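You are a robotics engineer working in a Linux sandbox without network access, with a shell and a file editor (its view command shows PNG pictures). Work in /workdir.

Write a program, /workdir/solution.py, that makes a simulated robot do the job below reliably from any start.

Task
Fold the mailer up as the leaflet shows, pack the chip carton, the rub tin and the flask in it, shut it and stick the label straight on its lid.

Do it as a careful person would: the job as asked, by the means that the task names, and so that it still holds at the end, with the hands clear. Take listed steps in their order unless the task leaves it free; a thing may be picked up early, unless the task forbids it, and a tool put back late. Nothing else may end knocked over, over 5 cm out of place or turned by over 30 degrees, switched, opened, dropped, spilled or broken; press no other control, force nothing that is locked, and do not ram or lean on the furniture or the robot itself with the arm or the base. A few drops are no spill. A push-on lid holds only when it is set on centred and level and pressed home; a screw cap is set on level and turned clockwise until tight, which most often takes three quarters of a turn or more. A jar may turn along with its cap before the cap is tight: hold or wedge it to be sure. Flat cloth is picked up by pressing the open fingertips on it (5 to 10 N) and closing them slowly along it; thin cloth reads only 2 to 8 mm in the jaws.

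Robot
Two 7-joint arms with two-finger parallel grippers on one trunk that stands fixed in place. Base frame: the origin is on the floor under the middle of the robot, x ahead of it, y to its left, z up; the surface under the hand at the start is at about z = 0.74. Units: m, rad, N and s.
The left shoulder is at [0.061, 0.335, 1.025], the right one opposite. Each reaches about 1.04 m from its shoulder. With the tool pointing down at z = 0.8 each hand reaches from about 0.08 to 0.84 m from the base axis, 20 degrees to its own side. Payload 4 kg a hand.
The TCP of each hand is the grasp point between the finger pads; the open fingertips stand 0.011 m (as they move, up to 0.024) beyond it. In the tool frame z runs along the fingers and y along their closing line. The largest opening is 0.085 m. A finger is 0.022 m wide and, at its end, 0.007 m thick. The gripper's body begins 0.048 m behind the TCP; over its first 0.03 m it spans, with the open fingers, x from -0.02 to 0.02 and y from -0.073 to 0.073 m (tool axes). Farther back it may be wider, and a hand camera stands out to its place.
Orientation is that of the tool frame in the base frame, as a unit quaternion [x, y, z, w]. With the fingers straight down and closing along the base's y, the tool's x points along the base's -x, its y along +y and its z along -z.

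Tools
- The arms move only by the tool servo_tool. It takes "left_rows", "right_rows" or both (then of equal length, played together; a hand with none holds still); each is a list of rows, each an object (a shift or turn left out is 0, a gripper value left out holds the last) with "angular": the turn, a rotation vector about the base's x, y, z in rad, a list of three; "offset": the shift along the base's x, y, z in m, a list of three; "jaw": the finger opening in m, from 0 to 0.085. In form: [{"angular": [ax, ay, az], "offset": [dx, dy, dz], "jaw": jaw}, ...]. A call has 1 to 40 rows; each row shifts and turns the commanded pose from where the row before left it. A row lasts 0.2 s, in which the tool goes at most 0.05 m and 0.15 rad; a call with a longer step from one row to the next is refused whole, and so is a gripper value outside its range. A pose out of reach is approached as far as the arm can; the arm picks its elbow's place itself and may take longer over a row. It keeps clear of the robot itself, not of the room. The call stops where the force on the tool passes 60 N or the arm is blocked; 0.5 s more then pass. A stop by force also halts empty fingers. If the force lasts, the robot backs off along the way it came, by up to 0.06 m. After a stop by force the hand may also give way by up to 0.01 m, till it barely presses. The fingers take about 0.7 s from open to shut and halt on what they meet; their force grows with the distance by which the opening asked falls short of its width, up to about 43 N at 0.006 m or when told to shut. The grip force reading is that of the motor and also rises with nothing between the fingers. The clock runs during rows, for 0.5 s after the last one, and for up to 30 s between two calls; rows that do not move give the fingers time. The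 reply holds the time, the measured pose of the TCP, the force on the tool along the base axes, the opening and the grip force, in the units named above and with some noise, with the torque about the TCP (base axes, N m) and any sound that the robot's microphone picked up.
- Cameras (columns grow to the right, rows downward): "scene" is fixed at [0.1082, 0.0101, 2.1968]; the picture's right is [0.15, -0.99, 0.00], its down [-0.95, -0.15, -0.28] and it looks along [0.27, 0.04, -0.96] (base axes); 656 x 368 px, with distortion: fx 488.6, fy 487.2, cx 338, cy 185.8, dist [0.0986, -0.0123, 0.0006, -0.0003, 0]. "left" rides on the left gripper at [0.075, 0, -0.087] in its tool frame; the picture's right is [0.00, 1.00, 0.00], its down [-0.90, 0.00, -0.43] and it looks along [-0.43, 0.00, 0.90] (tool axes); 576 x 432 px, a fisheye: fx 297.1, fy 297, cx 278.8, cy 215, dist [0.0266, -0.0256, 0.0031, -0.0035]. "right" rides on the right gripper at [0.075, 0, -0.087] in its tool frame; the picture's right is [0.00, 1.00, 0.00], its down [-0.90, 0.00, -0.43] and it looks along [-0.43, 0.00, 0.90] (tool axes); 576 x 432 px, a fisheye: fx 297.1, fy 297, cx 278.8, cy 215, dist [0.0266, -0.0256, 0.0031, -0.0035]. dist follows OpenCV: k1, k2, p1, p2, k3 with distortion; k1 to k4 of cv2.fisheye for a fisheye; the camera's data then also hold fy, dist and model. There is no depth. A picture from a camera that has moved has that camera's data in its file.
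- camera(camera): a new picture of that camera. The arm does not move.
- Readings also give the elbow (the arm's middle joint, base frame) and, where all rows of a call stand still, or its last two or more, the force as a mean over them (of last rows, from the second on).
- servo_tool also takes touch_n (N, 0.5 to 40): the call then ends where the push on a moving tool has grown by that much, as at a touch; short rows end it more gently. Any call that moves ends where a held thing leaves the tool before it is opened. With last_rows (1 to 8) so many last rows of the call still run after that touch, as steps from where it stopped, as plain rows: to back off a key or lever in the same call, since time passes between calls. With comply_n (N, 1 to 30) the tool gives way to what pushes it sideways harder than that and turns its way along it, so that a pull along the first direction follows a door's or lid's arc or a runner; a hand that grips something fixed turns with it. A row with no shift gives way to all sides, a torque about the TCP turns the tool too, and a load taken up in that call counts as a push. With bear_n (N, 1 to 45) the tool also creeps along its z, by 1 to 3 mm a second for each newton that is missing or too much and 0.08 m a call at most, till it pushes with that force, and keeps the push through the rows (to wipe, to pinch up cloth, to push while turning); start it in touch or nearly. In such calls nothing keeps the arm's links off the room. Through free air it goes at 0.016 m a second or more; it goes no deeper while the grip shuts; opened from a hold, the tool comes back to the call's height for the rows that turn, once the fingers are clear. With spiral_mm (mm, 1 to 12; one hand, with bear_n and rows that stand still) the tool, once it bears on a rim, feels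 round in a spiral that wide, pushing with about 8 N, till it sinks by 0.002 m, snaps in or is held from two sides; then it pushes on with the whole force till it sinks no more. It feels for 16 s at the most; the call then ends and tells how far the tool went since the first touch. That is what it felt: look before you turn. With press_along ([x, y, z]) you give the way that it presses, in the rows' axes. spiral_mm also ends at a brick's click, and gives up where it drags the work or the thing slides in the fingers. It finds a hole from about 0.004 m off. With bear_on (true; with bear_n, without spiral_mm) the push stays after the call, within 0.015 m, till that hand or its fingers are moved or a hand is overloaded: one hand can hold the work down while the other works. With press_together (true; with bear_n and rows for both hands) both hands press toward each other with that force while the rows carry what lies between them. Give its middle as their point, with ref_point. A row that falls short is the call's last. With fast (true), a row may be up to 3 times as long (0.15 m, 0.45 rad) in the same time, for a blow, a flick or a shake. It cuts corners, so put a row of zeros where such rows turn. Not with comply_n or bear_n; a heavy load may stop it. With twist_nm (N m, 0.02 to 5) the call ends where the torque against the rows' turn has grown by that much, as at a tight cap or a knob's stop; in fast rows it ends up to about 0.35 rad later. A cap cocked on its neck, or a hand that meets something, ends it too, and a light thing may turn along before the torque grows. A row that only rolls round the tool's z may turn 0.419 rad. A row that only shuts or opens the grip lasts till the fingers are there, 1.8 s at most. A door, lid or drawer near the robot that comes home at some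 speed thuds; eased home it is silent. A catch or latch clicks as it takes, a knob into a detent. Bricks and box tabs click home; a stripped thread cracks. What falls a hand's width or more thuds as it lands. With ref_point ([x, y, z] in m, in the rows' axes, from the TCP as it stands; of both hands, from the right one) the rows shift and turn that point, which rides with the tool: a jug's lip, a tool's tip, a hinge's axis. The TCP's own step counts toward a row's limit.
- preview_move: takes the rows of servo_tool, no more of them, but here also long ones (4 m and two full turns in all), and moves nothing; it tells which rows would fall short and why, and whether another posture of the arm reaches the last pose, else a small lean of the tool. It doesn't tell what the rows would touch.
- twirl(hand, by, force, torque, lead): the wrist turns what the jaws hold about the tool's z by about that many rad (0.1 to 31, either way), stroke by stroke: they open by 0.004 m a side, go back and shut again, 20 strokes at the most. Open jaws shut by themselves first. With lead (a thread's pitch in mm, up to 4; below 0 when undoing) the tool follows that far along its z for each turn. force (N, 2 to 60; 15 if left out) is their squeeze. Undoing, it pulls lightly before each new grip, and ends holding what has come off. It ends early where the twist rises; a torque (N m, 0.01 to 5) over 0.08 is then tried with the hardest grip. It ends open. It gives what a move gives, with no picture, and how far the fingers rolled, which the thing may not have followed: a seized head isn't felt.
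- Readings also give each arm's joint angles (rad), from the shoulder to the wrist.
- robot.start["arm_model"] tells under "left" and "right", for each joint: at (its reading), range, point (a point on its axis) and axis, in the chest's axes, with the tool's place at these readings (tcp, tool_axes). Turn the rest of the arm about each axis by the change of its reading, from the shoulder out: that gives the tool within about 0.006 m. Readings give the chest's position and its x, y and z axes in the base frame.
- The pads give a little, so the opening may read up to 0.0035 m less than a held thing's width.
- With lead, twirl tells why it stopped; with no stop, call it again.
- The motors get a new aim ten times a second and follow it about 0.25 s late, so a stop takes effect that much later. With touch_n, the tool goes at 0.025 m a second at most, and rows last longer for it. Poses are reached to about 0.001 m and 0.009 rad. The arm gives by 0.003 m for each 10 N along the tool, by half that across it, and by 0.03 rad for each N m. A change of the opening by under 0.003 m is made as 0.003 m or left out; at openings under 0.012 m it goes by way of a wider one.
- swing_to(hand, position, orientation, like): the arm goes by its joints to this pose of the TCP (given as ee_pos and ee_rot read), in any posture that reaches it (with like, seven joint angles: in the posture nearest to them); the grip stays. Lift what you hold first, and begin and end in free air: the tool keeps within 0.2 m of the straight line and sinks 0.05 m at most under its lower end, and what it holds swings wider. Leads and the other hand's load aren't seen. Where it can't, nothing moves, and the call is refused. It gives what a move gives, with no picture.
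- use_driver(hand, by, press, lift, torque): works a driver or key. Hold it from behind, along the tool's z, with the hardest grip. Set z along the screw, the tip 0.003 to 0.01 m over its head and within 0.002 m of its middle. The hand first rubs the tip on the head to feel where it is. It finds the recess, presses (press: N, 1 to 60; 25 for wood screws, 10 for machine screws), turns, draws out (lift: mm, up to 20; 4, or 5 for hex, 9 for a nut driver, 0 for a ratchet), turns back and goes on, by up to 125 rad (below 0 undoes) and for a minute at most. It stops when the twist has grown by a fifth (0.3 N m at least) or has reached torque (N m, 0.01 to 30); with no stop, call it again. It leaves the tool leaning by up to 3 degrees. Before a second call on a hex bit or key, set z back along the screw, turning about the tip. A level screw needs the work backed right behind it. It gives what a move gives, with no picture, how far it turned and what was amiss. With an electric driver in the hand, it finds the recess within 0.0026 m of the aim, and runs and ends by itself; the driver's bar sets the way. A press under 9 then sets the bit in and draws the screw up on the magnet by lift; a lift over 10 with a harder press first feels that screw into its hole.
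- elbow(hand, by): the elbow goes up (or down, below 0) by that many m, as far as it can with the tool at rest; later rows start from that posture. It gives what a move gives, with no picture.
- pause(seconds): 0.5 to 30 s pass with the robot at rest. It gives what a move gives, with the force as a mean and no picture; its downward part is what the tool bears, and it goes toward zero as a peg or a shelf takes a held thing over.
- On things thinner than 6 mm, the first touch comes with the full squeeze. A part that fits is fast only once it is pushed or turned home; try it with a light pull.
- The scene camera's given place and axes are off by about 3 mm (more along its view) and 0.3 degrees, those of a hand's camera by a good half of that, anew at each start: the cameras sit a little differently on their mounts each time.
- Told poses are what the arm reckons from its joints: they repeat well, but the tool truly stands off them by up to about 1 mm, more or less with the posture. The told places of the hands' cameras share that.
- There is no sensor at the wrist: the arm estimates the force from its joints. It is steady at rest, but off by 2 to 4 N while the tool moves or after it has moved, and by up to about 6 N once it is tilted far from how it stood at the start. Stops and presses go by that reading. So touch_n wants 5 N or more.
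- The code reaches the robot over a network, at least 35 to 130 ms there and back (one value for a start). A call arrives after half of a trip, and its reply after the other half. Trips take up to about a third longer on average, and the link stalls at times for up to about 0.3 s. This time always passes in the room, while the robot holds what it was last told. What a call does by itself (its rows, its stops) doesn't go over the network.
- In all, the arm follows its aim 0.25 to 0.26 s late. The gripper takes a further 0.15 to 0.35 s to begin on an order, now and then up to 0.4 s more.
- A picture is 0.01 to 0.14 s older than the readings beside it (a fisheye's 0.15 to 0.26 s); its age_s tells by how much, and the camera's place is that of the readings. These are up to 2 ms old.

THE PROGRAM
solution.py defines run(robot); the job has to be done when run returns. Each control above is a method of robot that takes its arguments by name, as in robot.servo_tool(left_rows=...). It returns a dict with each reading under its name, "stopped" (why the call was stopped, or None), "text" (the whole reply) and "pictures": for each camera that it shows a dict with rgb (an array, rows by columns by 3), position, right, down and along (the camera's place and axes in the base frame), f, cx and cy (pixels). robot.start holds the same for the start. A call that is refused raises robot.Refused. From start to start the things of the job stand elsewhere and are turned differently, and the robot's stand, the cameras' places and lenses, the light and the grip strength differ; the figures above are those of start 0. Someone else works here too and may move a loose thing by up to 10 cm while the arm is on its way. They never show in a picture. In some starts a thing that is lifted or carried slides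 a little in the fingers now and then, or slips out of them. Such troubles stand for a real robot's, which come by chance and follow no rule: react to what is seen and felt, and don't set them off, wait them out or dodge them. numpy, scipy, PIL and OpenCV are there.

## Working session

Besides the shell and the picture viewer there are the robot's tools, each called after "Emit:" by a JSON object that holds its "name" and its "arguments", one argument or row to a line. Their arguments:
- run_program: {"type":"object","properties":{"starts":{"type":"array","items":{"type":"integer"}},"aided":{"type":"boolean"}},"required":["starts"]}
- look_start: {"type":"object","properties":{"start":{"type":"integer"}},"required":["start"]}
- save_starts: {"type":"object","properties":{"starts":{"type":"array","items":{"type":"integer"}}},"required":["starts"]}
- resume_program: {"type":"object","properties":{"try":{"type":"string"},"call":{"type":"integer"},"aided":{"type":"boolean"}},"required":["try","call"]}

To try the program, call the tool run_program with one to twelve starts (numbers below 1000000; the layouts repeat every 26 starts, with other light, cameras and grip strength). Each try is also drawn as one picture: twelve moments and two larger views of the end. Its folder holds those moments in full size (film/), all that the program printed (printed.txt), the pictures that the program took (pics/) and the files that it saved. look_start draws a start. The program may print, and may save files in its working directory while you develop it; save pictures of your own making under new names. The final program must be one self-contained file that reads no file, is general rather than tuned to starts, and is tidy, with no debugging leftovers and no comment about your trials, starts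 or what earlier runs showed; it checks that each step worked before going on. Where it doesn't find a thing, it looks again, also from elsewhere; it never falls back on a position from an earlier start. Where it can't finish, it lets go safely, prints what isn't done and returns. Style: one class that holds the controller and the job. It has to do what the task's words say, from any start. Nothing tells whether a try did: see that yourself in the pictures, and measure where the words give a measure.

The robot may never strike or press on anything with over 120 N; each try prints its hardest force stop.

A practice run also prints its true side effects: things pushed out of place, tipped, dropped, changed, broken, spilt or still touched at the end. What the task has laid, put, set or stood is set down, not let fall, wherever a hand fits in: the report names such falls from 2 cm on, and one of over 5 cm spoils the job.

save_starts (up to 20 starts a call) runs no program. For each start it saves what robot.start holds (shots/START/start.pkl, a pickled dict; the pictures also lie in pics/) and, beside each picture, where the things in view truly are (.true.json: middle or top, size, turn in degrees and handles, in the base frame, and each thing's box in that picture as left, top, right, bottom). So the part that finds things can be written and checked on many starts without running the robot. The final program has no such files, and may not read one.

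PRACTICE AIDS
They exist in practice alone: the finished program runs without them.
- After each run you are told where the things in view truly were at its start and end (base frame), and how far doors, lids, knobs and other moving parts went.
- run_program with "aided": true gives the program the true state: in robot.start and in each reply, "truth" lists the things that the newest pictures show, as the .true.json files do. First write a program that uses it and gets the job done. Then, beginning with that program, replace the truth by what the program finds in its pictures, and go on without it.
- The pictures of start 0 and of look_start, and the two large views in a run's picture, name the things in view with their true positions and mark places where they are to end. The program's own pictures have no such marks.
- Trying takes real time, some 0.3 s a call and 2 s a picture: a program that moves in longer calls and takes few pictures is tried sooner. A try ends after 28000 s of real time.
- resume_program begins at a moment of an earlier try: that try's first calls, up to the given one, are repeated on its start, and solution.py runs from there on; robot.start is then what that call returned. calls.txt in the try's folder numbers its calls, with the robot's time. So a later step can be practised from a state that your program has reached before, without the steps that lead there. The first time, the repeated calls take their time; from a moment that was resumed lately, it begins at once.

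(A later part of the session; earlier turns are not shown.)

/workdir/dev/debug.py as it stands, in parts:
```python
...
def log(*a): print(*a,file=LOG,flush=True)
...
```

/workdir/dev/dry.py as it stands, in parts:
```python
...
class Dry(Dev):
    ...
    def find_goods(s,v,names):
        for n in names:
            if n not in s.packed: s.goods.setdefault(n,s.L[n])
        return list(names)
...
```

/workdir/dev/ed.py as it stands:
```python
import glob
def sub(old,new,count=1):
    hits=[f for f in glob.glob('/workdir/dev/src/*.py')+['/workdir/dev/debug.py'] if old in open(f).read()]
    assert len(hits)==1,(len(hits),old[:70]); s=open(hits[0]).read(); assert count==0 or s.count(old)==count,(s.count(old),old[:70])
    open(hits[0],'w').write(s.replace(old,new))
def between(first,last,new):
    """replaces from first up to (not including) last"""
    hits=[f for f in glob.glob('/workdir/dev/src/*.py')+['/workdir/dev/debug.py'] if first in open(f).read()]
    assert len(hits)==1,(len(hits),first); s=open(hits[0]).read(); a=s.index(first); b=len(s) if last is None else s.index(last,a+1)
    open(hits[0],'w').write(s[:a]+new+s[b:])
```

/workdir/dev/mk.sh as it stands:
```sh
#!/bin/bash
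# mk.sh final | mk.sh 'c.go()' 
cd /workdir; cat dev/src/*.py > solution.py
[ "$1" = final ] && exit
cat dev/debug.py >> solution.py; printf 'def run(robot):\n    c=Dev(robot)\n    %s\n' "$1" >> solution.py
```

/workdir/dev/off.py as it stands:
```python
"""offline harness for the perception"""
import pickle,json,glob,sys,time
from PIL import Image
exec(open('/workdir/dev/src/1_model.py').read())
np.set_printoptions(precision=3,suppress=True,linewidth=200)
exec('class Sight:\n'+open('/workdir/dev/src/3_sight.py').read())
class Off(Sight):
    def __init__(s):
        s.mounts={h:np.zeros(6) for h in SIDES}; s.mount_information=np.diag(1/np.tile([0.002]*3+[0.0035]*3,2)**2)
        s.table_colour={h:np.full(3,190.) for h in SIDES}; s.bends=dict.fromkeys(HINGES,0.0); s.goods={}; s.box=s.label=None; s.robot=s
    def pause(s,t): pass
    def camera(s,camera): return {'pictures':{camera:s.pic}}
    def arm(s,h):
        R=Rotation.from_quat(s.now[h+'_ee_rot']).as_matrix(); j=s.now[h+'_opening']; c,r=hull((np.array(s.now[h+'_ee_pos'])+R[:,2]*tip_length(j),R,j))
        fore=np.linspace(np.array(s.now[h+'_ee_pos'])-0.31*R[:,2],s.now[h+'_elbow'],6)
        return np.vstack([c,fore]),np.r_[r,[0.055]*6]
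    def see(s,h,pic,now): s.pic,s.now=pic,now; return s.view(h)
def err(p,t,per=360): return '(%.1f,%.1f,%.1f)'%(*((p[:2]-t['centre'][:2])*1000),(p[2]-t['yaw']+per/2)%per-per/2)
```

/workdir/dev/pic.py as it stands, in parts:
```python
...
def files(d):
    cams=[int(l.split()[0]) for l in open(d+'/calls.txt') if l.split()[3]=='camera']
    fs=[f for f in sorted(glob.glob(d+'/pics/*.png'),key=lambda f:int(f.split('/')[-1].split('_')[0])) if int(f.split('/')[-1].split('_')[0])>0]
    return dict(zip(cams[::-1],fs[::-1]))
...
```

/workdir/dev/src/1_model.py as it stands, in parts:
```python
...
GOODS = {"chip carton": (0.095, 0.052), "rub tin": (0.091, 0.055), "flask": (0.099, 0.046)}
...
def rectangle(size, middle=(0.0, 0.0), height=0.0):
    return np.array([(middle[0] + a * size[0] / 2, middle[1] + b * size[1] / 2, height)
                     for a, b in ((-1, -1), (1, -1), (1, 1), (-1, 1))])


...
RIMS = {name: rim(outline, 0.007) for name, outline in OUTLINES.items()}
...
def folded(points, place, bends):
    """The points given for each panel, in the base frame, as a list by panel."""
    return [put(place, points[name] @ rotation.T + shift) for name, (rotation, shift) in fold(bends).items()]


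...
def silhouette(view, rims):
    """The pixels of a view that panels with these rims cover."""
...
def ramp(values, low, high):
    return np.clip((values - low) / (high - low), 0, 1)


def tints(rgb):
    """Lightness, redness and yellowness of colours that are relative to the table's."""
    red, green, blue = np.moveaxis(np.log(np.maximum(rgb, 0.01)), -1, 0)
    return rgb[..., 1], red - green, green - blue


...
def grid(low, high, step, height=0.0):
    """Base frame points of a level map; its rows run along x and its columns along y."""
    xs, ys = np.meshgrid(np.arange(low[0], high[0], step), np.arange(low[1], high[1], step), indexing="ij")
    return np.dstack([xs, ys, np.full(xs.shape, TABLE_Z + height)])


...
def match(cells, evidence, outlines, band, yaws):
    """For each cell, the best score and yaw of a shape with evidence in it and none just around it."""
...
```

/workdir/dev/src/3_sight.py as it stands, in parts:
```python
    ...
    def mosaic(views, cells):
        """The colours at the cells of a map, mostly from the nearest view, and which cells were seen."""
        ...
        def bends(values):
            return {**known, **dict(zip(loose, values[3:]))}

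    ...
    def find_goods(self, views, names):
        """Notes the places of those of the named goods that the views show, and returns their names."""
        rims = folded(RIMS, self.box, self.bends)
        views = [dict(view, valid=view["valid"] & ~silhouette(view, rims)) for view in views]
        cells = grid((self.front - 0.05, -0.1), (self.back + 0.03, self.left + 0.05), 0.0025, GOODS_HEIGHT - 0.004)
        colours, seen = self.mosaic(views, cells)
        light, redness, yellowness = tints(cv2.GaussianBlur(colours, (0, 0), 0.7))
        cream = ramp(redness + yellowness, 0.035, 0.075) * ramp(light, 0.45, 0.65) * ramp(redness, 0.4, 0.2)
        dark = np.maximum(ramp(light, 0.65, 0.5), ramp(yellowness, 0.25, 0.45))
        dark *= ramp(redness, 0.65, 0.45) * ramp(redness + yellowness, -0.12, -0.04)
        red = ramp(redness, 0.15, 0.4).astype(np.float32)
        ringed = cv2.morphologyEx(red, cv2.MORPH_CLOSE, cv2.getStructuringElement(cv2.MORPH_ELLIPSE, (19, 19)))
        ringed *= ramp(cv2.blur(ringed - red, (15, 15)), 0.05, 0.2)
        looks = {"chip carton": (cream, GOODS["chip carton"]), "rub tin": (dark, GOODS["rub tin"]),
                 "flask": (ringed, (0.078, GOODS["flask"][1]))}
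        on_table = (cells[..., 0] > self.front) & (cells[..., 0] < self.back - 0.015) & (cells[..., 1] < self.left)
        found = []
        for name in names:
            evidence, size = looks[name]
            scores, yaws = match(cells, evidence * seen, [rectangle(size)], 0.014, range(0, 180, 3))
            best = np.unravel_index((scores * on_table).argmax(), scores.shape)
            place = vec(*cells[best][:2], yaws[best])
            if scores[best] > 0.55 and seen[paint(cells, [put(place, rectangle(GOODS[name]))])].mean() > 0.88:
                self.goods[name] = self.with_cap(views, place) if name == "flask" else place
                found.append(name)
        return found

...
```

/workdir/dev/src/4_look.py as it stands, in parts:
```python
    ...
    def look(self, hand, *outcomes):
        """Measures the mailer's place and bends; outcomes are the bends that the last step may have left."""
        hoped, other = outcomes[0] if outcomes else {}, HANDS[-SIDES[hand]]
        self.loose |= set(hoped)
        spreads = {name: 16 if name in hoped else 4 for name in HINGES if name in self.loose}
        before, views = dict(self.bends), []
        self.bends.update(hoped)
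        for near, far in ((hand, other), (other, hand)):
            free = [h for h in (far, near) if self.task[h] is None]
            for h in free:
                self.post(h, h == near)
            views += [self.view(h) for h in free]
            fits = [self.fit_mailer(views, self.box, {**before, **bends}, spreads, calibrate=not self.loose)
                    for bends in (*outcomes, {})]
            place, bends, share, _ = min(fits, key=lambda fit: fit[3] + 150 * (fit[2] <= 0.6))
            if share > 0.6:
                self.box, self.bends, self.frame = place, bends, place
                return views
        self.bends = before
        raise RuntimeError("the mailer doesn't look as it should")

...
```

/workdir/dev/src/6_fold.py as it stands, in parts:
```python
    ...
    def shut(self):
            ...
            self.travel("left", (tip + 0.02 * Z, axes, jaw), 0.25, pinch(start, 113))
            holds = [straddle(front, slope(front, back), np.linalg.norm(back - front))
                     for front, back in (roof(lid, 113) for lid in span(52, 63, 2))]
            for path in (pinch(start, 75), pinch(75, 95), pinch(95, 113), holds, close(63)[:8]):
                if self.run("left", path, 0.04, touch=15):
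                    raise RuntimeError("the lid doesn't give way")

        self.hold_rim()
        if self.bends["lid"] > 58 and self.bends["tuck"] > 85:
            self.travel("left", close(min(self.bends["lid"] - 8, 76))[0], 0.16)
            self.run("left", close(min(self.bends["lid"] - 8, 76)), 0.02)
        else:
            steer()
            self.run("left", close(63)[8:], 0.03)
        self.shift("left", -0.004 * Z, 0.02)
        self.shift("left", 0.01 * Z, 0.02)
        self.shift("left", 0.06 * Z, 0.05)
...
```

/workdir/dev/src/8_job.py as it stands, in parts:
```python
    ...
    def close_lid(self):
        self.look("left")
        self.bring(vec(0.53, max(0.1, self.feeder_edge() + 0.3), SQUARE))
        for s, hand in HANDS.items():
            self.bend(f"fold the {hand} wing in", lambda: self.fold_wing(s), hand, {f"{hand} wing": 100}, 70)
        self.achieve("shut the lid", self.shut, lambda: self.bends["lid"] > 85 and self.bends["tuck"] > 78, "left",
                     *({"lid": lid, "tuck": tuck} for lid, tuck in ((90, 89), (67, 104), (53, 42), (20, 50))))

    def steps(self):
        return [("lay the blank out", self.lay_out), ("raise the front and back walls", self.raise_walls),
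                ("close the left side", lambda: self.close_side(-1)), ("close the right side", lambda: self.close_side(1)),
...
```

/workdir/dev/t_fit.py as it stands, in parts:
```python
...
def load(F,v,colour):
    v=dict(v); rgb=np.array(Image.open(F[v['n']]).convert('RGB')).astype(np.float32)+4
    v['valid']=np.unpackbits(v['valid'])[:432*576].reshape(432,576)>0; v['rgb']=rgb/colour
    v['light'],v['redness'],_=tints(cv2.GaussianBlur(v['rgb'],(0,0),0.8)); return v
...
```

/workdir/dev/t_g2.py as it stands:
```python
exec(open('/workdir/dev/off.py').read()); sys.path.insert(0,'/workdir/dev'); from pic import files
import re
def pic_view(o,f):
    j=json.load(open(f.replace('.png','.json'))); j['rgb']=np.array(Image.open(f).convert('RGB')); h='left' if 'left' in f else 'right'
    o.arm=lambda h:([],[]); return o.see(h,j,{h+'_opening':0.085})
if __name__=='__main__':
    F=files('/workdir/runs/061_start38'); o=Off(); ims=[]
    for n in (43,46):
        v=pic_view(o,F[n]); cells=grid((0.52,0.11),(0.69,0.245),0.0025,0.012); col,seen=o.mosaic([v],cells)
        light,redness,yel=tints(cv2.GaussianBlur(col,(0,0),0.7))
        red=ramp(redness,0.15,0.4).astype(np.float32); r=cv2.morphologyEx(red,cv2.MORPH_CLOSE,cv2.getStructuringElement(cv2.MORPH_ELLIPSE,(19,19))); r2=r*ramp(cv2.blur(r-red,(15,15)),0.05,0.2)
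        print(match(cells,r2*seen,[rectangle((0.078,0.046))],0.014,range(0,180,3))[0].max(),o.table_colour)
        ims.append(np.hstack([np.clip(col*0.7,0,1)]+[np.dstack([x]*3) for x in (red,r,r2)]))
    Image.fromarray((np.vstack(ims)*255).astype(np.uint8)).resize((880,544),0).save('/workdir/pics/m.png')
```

View /workdir/pics/m.png

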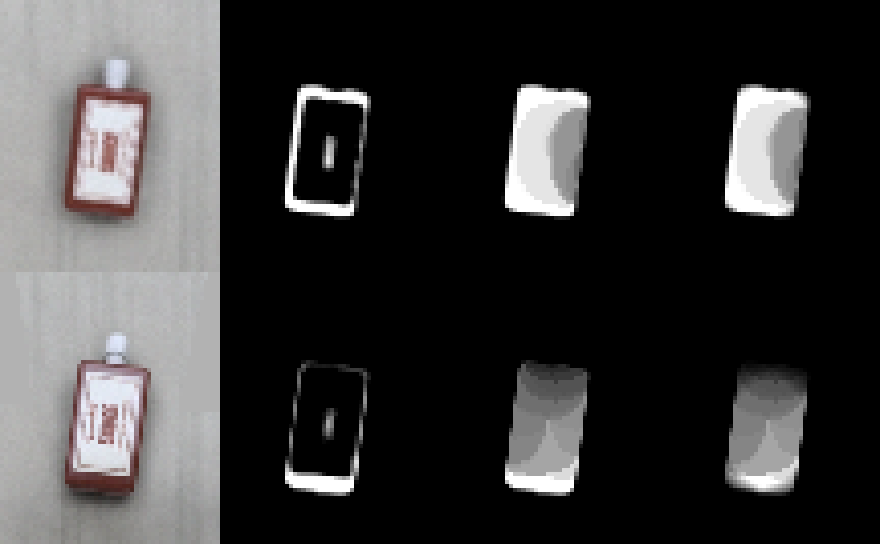

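```bash
cd /workdir/dev; cat > t_g3.py <<'E'
exec(open('/workdir/dev/t_g2.py').read().split("if __name__")[0])
K=cv2.getStructuringElement(cv2.MORPH_ELLIPSE,(19,19))
for d in sorted(glob.glob('/workdir/runs/05[5-7]*')+glob.glob('/workdir/runs/061*')):
    F=files(d); looks=pickle.load(open(d+'/dev.pkl','rb'))[0]; out=[]; seenit=set()
    for l in open(d+'/log.txt'):
        m=re.match(r'  GOODS \[(.*?)\] (.*)',l)
        if not m or m.group(2) in seenit: continue
        seenit.add(m.group(2)); ns=[int(x) for x in m.group(1).split(',')]; o=Off(); vs=[pic_view(o,F[n]) for n in ns]
        L=[x for x in looks if x['views'][-1]['n']<=ns[-1]][-1]; rims=folded(RIMS,L['out'][0],L['out'][1])
        vs=[dict(v,valid=v['valid']&~silhouette(v,rims)) for v in vs]
        cells=grid((0.22,-0.1),(0.8,0.6),0.0025,0.012); col,seen=o.mosaic(vs,cells); res=[]
        light,redness,yel=tints(cv2.GaussianBlur(col,(0,0),0.7))
        for new in (0,1):
            red=(ramp(redness,0.07,0.18) if new else ramp(redness,0.15,0.4)).astype(np.float32); r=cv2.morphologyEx(red,cv2.MORPH_CLOSE,K)
            r*=ramp(cv2.blur((r-red)*(ramp(light,0.6,0.8)*ramp(yel,0.08,0.03) if new else 1),(15,15)),0.02 if new else 0.05,0.1 if new else 0.2)
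            s,y=match(cells,r*seen,[rectangle((0.078,0.046))],0.014,range(0,180,3)); b=np.unravel_index(s.argmax(),s.shape); res.append((s[b],cells[b][:2]*1000,y[b]))
        dist=np.linalg.norm(res[0][1]-res[1][1])
        out.append('%s%.2f>%.2f(%d)'%('F' if 'flask' in m.group(2) else '',res[0][0],res[1][0],dist))
    print(d[-11:],*out)
E
time python t_g3.py
```

```text
/055_start0
055_start19
/055_start5
/056_start5 F0.51>0.92(2) F0.74>0.96(0) 0.47>0.61(3) 0.75>0.85(3) F0.66>0.90(2) F0.83>0.89(0) F0.88>0.96(0)
/057_start0 F0.67>0.93(0)
057_start17 F0.56>0.89(0) 0.00>0.00(552) 0.00>0.00(697) F0.89>0.93(0)
061_start30 F0.71>0.93(0)
061_start33 F0.71>0.94(0) F0.72>0.94(0) F0.90>0.94(0) F0.91>0.94(0) 0.66>0.92(0) 0.00>0.00(67) 0.01>0.00(474)
061_start38 F0.60>0.94(0) 0.71>0.93(0) 0.00>0.03(304) 0.14>0.28(10) F0.73>0.93(2) F0.44>0.91(0) F0.67>0.94(0) F0.71>0.94(0)
061_start42 F0.49>0.94(2) F0.84>0.95(0) F0.59>0.95(0) F0.63>0.95(0) 0.73>0.90(0) 0.03>0.00(346) 0.01>0.00(628)
061_start47 F0.73>0.94(2) F0.81>0.94(0) F0.61>0.92(0) F0.52>0.91(2) F0.77>0.94(0)
061_start51 F0.74>0.94(2) 0.76>0.93(0) 0.09>0.00(455) 0.13>0.00(523) F0.76>0.96(0) F0.89>0.00(132) F0.89>0.94(0)
real	0m38.617s
user	0m36.173s
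sys	0m0.731s
```

```bash
cd /workdir/dev; sed -i 's/ramp(light,0.6,0.8)\*ramp(yel,0.08,0.03)/ramp(light,0.45,0.65)/' t_g3.py; python t_g3.py | tr ' ' '\n' | grep '>' | sed 's/.*F.*>/F/; s/^[0-9.]*>//' | sort | uniq -c | awk '{printf "%s:%s ",$2,$1}'; echo; grep -n "GOODS" ../runs/061_start51/log.txt | head -20 | cut -c1-100
```

```text
0.00(455):1 0.00(523):1 0.01(16):1 0.06(23):1 0.25(36):1 0.28(10):1 0.36(138):1 0.40(27):1 0.48(275):1 0.53(146):1 0.61(3):1 0.85(3):1 0.90(0):1 0.92(0):1 0.93(0):2 F0.89(0):2 F0.90(2):1 F0.91(0):1 F0.91(2):1 F0.92(0):1 F0.92(2):1 F0.93(0):3 F0.93(2):1 F0.94(0):10 F0.94(2):3 F0.95(0):4 F0.96(0):3 
9:  GOODS [6, 8, 12, 14] carton:(-2.4,-0.7,0.0) tin:(-1.6,-2.6,2.0) flask:(-1.7,6.1,1.0)
19:  GOODS [25] tin:(-1.5,-2.6,-1.0)
21:  GOODS [28] tin:(0.1,-0.7,-1.0)
32:  GOODS [40] tin:(1.2,-0.9,-1.0)
35:  GOODS [43] flask:(-1.8,3.6,1.0)
37:  GOODS [46] flask:(-2.0,1.1,1.0)
48:  GOODS [58] flask:(-1.5,0.5,0.0)
```

```bash
cd /workdir/dev; python - <<'E'
from ed import *
sub("red = ramp(redness, 0.15, 0.4).astype","red = ramp(redness, 0.07, 0.18).astype")
sub("ringed *= ramp(cv2.blur(ringed - red, (15, 15)), 0.05, 0.2)","ringed *= ramp(cv2.blur((ringed - red) * ramp(light, 0.45, 0.65), (15, 15)), 0.02, 0.1)")
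sub('''(cream, GOODS["chip carton"]), "rub tin": (dark, GOODS["rub tin"]),
                 "flask": (ringed, (0.078, GOODS["flask"][1]))}''','''(cream, GOODS["chip carton"], 0.55), "rub tin": (dark, GOODS["rub tin"], 0.55),
                 "flask": (ringed, (0.078, GOODS["flask"][1]), 0.7)}''')
sub("evidence, size = looks[name]","evidence, size, least = looks[name]")
sub("if scores[best] > 0.55 and seen[","if scores[best] > least and seen[")
E
cat > t_g4.py <<'E'
exec(open('/workdir/dev/t_g2.py').read().split("if __name__")[0])
m0=match; S=[]
def match(*a): s,y=m0(*a); S.append(s.max()); return s,y
R={}
for d in sorted(d for p in sys.argv[1:] for d in glob.glob('/workdir/runs/%s*'%p)):
    F=files(d); looks=pickle.load(open(d+'/dev.pkl','rb'))[0]; seenit=set()
    for l in open(d+'/log.txt'):
        m=re.match(r'  GOODS \[(.*?)\] (.*)',l)
        if not m or m.group(2) in seenit: continue
        seenit.add(m.group(2)); ns=[int(x) for x in m.group(1).split(',')]; o=Off(); vs=[pic_view(o,F[n]) for n in ns]
        L=[x for x in looks if x['views'][-1]['n']<=ns[-1]][-1]; o.box,o.bends=L['out'][:2]; o.front,o.back,o.left=0.3,0.78,0.55; S.clear(); o.find_goods(vs,GOODS)
        for n,s in zip(('carton','tin','flask'),S): R.setdefault((n,n in m.group(2)),[]).append(round(float(s),2))
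for k in sorted(R): print(k,*sorted(R[k]))
E
python t_g4.py 056 057 061
./mk.sh "c.restore('061_start30',270,298); c.jaw['right']=0.025; c.loose|={'right outer wall','right wall top','right inner wall'}; c.go(0,0,lambda:(c.look('right',{'right outer wall':90,'right wall top':82,'right inner wall':98},{'right outer wall':52,'right wall top':40,'right inner wall':74}),c.close_side(1),c.pack_goods(),c.close_lid(),c.stick_label()))"
```

```text
('carton', False) 0.07 0.08 0.19 0.2 0.24 0.24 0.26 0.29 0.32 0.32 0.33 0.34 0.34 0.47 0.61 0.66 0.67 0.72 0.72 0.72 0.74 0.77 0.79 0.79 0.82 0.82 0.82 0.84 0.85 0.85 0.91 0.92
('carton', True) 0.69 0.7 0.73 0.73 0.77 0.8 0.81 0.82 0.83 0.84 0.88 0.88 0.91 0.92 0.93
('flask', False) 0.0 0.0 0.01 0.06 0.25 0.28 0.36 0.4 0.51 0.53 0.61 0.85 0.9 0.92 0.93 0.93
('flask', True) 0.89 0.89 0.9 0.91 0.91 0.92 0.92 0.93 0.93 0.93 0.93 0.94 0.94 0.94 0.94 0.94 0.94 0.94 0.94 0.94 0.94 0.94 0.94 0.94 0.95 0.95 0.95 0.95 0.96 0.96 0.96
('tin', False) 0.16 0.18 0.18 0.19 0.2 0.24 0.24 0.26 0.28 0.28 0.29 0.38 0.4 0.51 0.64 0.77 0.78 0.78 0.78 0.81 0.82 0.85 0.87 0.87
('tin', True) 0.7 0.79 0.8 0.81 0.84 0.84 0.84 0.85 0.87 0.87 0.88 0.88 0.88 0.91 0.91 0.92 0.93 0.94 0.94 0.94 0.94 0.95 0.95
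```

Emit:
{"name": "resume_program", "arguments": {
  "try": "064_start30",
  "call": 298,
  "aided": true
}}

```text
start 30: the program ran to its end; ended at 1179 s after 243 calls; force stops 0; side effects: none; picture: runs/066_start30/film.png
truly, at the start (base frame, m): mailer middle [0.528, -0.062, 0.741], turned -130.0 degrees; chip carton middle [0.697, 0.254, 0.748], turned -51.0 degrees; mailer inside top [0.531, -0.065, 0.743], turned -130.0 degrees; rub tin middle [0.398, 0.31, 0.748], turned 2.0 degrees; flask middle [0.585, 0.297, 0.748], turned -66.0 degrees; label middle [0.405, -0.372, 0.815], turned -86.0 degrees; mailer left front ear middle [0.535, 0.091, 0.741], turned to -0.0 degrees (shut 90.0, open 0.0); mailer right back ear middle [0.52, -0.215, 0.741], turned to 0.0 degrees (shut 90.0, open 0.0); mailer right outer wall middle [0.441, -0.164, 0.741], turned to -0.0 degrees (shut 90.0, open 0.0); mailer left inner wall middle [0.664, 0.099, 0.741], turned to 0.0 degrees (shut 90.0, open 0.0); mailer left wall top middle [0.639, 0.07, 0.741], turned to 0.0 degrees (shut 90.0, open 0.0); mailer right wall top middle [0.416, -0.194, 0.741], turned to 0.0 degrees (shut 90.0, open 0.0); label feeder middle [0.439, -0.369, 0.777], turned -86.0 degrees; mailer left outer wall middle [0.614, 0.04, 0.741], turned to -0.0 degrees (shut 90.0, open 0.0); mailer right inner wall middle [0.391, -0.223, 0.741], turned to 0.0 degrees (shut 90.0, open 0.0); mailer right lid wing middle [0.597, -0.27, 0.741], turned to 0.0 degrees (shut 90.0, open 0.0)
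truly, at the end (base frame, m): mailer middle [0.534, 0.1, 0.741], turned -91.0 degrees; label middle [0.536, 0.074, 0.812], turned -90.0 degrees; mailer left wall top middle [0.535, 0.195, 0.813], turned to 83.7 degrees (shut 90.0, open 0.0); mailer right wall top middle [0.534, 0.005, 0.813], turned to 79.4 degrees (shut 90.0, open 0.0); label feeder middle [0.439, -0.369, 0.777], turned -86.0 degrees; mailer left outer wall middle [0.535, 0.198, 0.777], turned to 89.6 degrees (shut 90.0, open 0.0); mailer right outer wall middle [0.534, 0.001, 0.777], turned to 89.7 degrees (shut 90.0, open 0.0); mailer left inner wall middle [0.535, 0.191, 0.778], turned to 95.7 degrees (shut 90.0, open 0.0); mailer right inner wall middle [0.534, 0.009, 0.779], turned to 99.9 degrees (shut 90.0, open 0.0); mailer left lid wing middle [0.537, 0.182, 0.784], turned to 100.1 degrees (shut 90.0, open 0.0); mailer right lid wing middle [0.535, 0.018, 0.784], turned to 100.1 degrees (shut 90.0, open 0.0); mailer lid middle [0.535, 0.1, 0.81], turned to 91.5 degrees (shut 90.0, open 0.0); mailer front wall middle [0.475, 0.1, 0.777], turned to 89.4 degrees (shut 90.0, open 0.0); mailer tuck flap middle [0.478, 0.1, 0.776], turned to 88.1 degrees (shut 90.0, open 0.0); mailer back wall middle [0.593, 0.099, 0.777], turned to 90.8 degrees (shut 90.0, open 0.0); leaflet middle [0.934, -0.175, 0.873], turned -88.0 degrees
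truly, parts that move: mailer left front ear turns from 90 (shut) to 0 (open) degrees: -0 at the start, -0 to 89.5 on the way, 89.5 at the end; mailer right back ear turns from 90 (shut) to 0 (open) degrees: 0 at the start, 0 to 0 on the way, 0 at the end; mailer right outer wall turns from 90 (shut) to 0 (open) degrees: -0 at the start, -0 to 90.4 on the way, 89.7 at the end; mailer left inner wall turns from 90 (shut) to 0 (open) degrees: 0 at the start, 0 to 95.7 on the way, 95.7 at the end; mailer left wall top turns from 90 (shut) to 0 (open) degrees: 0 at the start, 0 to 84.1 on the way, 83.7 at the end; mailer right wall top turns from 90 (shut) to 0 (open) degrees: 0 at the start, 0 to 80.9 on the way, 79.4 at the end; mailer left outer wall turns from 90 (shut) to 0 (open) degrees: -0 at the start, -0 to 89.6 on the way, 89.6 at the end; mailer right inner wall turns from 90 (shut) to 0 (open) degrees: 0 at the start, 0 to 123.9 on the way, 99.9 at the end
```

```bash
cd /workdir/dev; ./R 066; ./S 066 | cut -c1-150
```

```text
066_30 R@301 51/40/73 88/44/82 88/54/106 90/57/122 90/59/122 90/59/117 90/59/120 90/59/120F13 90/59/120F17 90/64/116F20 90/73/107F25 90/81/100F32* 90/81/100
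# 066_start30
  [301] 450,63,-90 err (31.5,-0.8,0.1) 0.76 m-30710 l=6/0 rfe=92/90 rbe=93/90 row=78/0 rwt=89/0 riw=97/73
  [301] 450,96,-90 err (-0.8,-0.9,-0.1) 0.99 m-32453 l=0/0 rfe=92/90 rbe=93/90 row=52/0 rwt=41/0 riw=73/73
  [301] 450,95,-90 err (0.1,-0.8,0.2) 0.68 m-30682 l=0/0 rfe=92/90 rbe=93/90 row=-79/0 rwt=10/0 riw=-33/73
== roll the right side over @301 690.5s
315 714s seat_side<roll_side r(95,29,12) F(5,-6,32) o9.7 !! heard: click, click | riw=100 rwt=81
  [322] 451,96,-90 err (-0.9,-1.1,-0.1) 0.99 m-28335 l=0/0 rfe=92/90 rbe=93/90 row=90/90 rwt=82/80 riw=98/100
  [322] 451,96,-90 err (-0.9,-1.1,-0.1) 1.00 m-28279 l=0/0 rfe=92/90 rbe=93/90 row=90/90 rwt=40/80 riw=74/100
  [322] 451,96,-90 err (-0.9,-1.1,-0.1) 1.00 m-28280 l=0/0 rfe=92/90 rbe=93/90 row=90/90 rwt=41/80 riw=73/100
== move the mailer @322 722.2s
  [330, 332] 480,-31,-90 err (-0.1,-0.2,-0.1) 0.90 m-40738 l=0/0
== pack the chip carton @332 742.0s
  [334, 336] 480,-31,-90 err (-0.0,-0.2,-0.1) 0.90 m-40690 l=0/0
== pack the rub tin @350 773.1s
  [353, 355] 480,-31,-90 err (-0.1,-0.1,-0.2) 0.91 m-34561 l=0/0
== pack the flask @369 807.3s
  [372, 374] 480,-31,-90 err (-0.1,-0.4,-0.1) 0.91 m-36199 l=0/0
  [391, 393] 480,-31,-90 err (-0.2,-0.2,-0.2) 0.93 m-34988 l=0/0
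== move the mailer @393 842.6s
  [395, 397] 480,-31,-90 err (-0.2,-0.2,-0.1) 0.93 m-34958 l=-1/0
  [411, 413] 529,100,-90 err (-0.3,-1.0,-0.2) 0.94 m-35228 l=0/0
== fold the left wing in @413 870.9s
  [431, 433] 531,100,-90 err (0.3,-0.0,-0.5) 0.95 m-31109 l=1/1 lw=101/100
  [431, 433] 531,100,-91 err (0.3,0.0,-0.5) 0.95 m-30961 l=1/1 lw=98/100
== fold the right wing in @433 907.8s
  [450, 452] 533,101,-91 err (-0.9,-0.3,-0.6) 0.94 m-31147 l=2/2 lw=102/100 rw=104/100
  [450, 452] 533,101,-91 err (-1.0,-0.4,-0.6) 0.91 m-31022 l=2/2 lw=102/100 rw=70/100
== shut the lid @452 943.1s
  [472] 535,100,-90 err (-0.2,0.9,0.8) 0.78 m-9536 l=4/0 t=46/54 lw=102/100 rw=105/100
  [472] 535,100,-90 err (-0.2,0.9,0.8) 0.78 m-9476 l=4/0 t=44/54 lw=103/100 rw=105/100
  [487, 489] 532,101,-90 err (-0.5,-1.8,0.9) 0.82 m-22153 l=94/91 t=89/88 lw=102/100 rw=105/100
  [487, 489] 532,101,-90 err (-0.6,-1.9,1.0) 0.83 m-22084 l=88/91 t=104/88 lw=102/100 rw=105/100
  [487, 489] 532,101,-90 err (-0.6,-1.9,1.0) 0.81 m-21031 l=88/91 t=-77/88 lw=102/100 rw=105/100
  [487, 489] 532,101,-90 err (-0.6,-1.7,0.8) 0.85 m-21987 l=98/91 t=80/88 lw=102/100 rw=105/100
  [487, 489] 532,101,-90 err (-0.6,-1.6,0.8) 0.84 m-21976 l=103/91 t=73/88 lw=102/100 rw=105/100
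== take the label @489 1015.5s
== lay the label on the lid @504 1063.2s
  [507] 532,100,-90 err (-0.3,-1.8,0.8) 0.86 m-13629 l=94/91 t=89/88 lw=102/100 rw=105/100
  FIT watch [510] 531,99,-91 err (0.5,-2.7,0.4) 0.75 m-37185 
  FIT label_on_lid [514] 531,99,-91 err (0.5,-2.7,0.4) 0.78 m-849 
   NOTE label on lid 24.6,4.2,-0.1 True true 24,2,89,0,10
  FIT label_on_lid [524] 531,99,-91 err (0.8,-2.5,0.5) 0.75 m-4031 
   NOTE label on lid 24.9,3.9,0.3 True true 26,2,72,1,2
  FIT label_on_lid [540] 532,99,-90 err (1.1,-2.2,0.5) 0.75 m-4103 
   NOTE label on lid 25.1,3.6,0.0 True true 26,2,72,1,2
 END 1179s
```

```bash
cd /workdir/dev; python - <<'E'
from ed import *
sub('lambda: self.bends["lid"] > 85 and self.bends["tuck"] > 78, "left",','lambda: self.bends["lid"] > 84, "left",')
sub('if self.bends["lid"] > 58 and self.bends["tuck"] > 85:','if self.bends["lid"] > (58 if self.bends["tuck"] > 85 else 72):')
sub('''((90, 89), (67, 104), (53, 42), (20, 50))))
''','''((90, 89), (67, 104), (53, 42), (20, 50))))
        self.bends.update(lid=91, tuck=88)
        self.loose.clear()
''')
sub("calibrate=not self.loose)","calibrate=not any(before.values()) and not hoped)")
E
python - <<'E'
import re
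s=open('S').read()
s=s.replace("        elif '  FIT' in l:","        elif '  FIT' in l:\n            if brief and '-f' not in sys.argv: continue")
s=s.replace("a=[x for x in a if x!='-b']","a=[x for x in a if x not in('-b','-f')]")
s=s.replace("print(open(d+'/printed.txt').read()[:900],end='')","print(''.join(l for l in open(d+'/printed.txt') if not l.startswith('Trying'))[:400],end='')")
open('S','w').write(s)
E
./mk.sh 'c.go(0,9)'; python dry.py 0 9 3
```

```text
3 966s cpu27 slides 2 aside 1 skew 60 swings 9 
```

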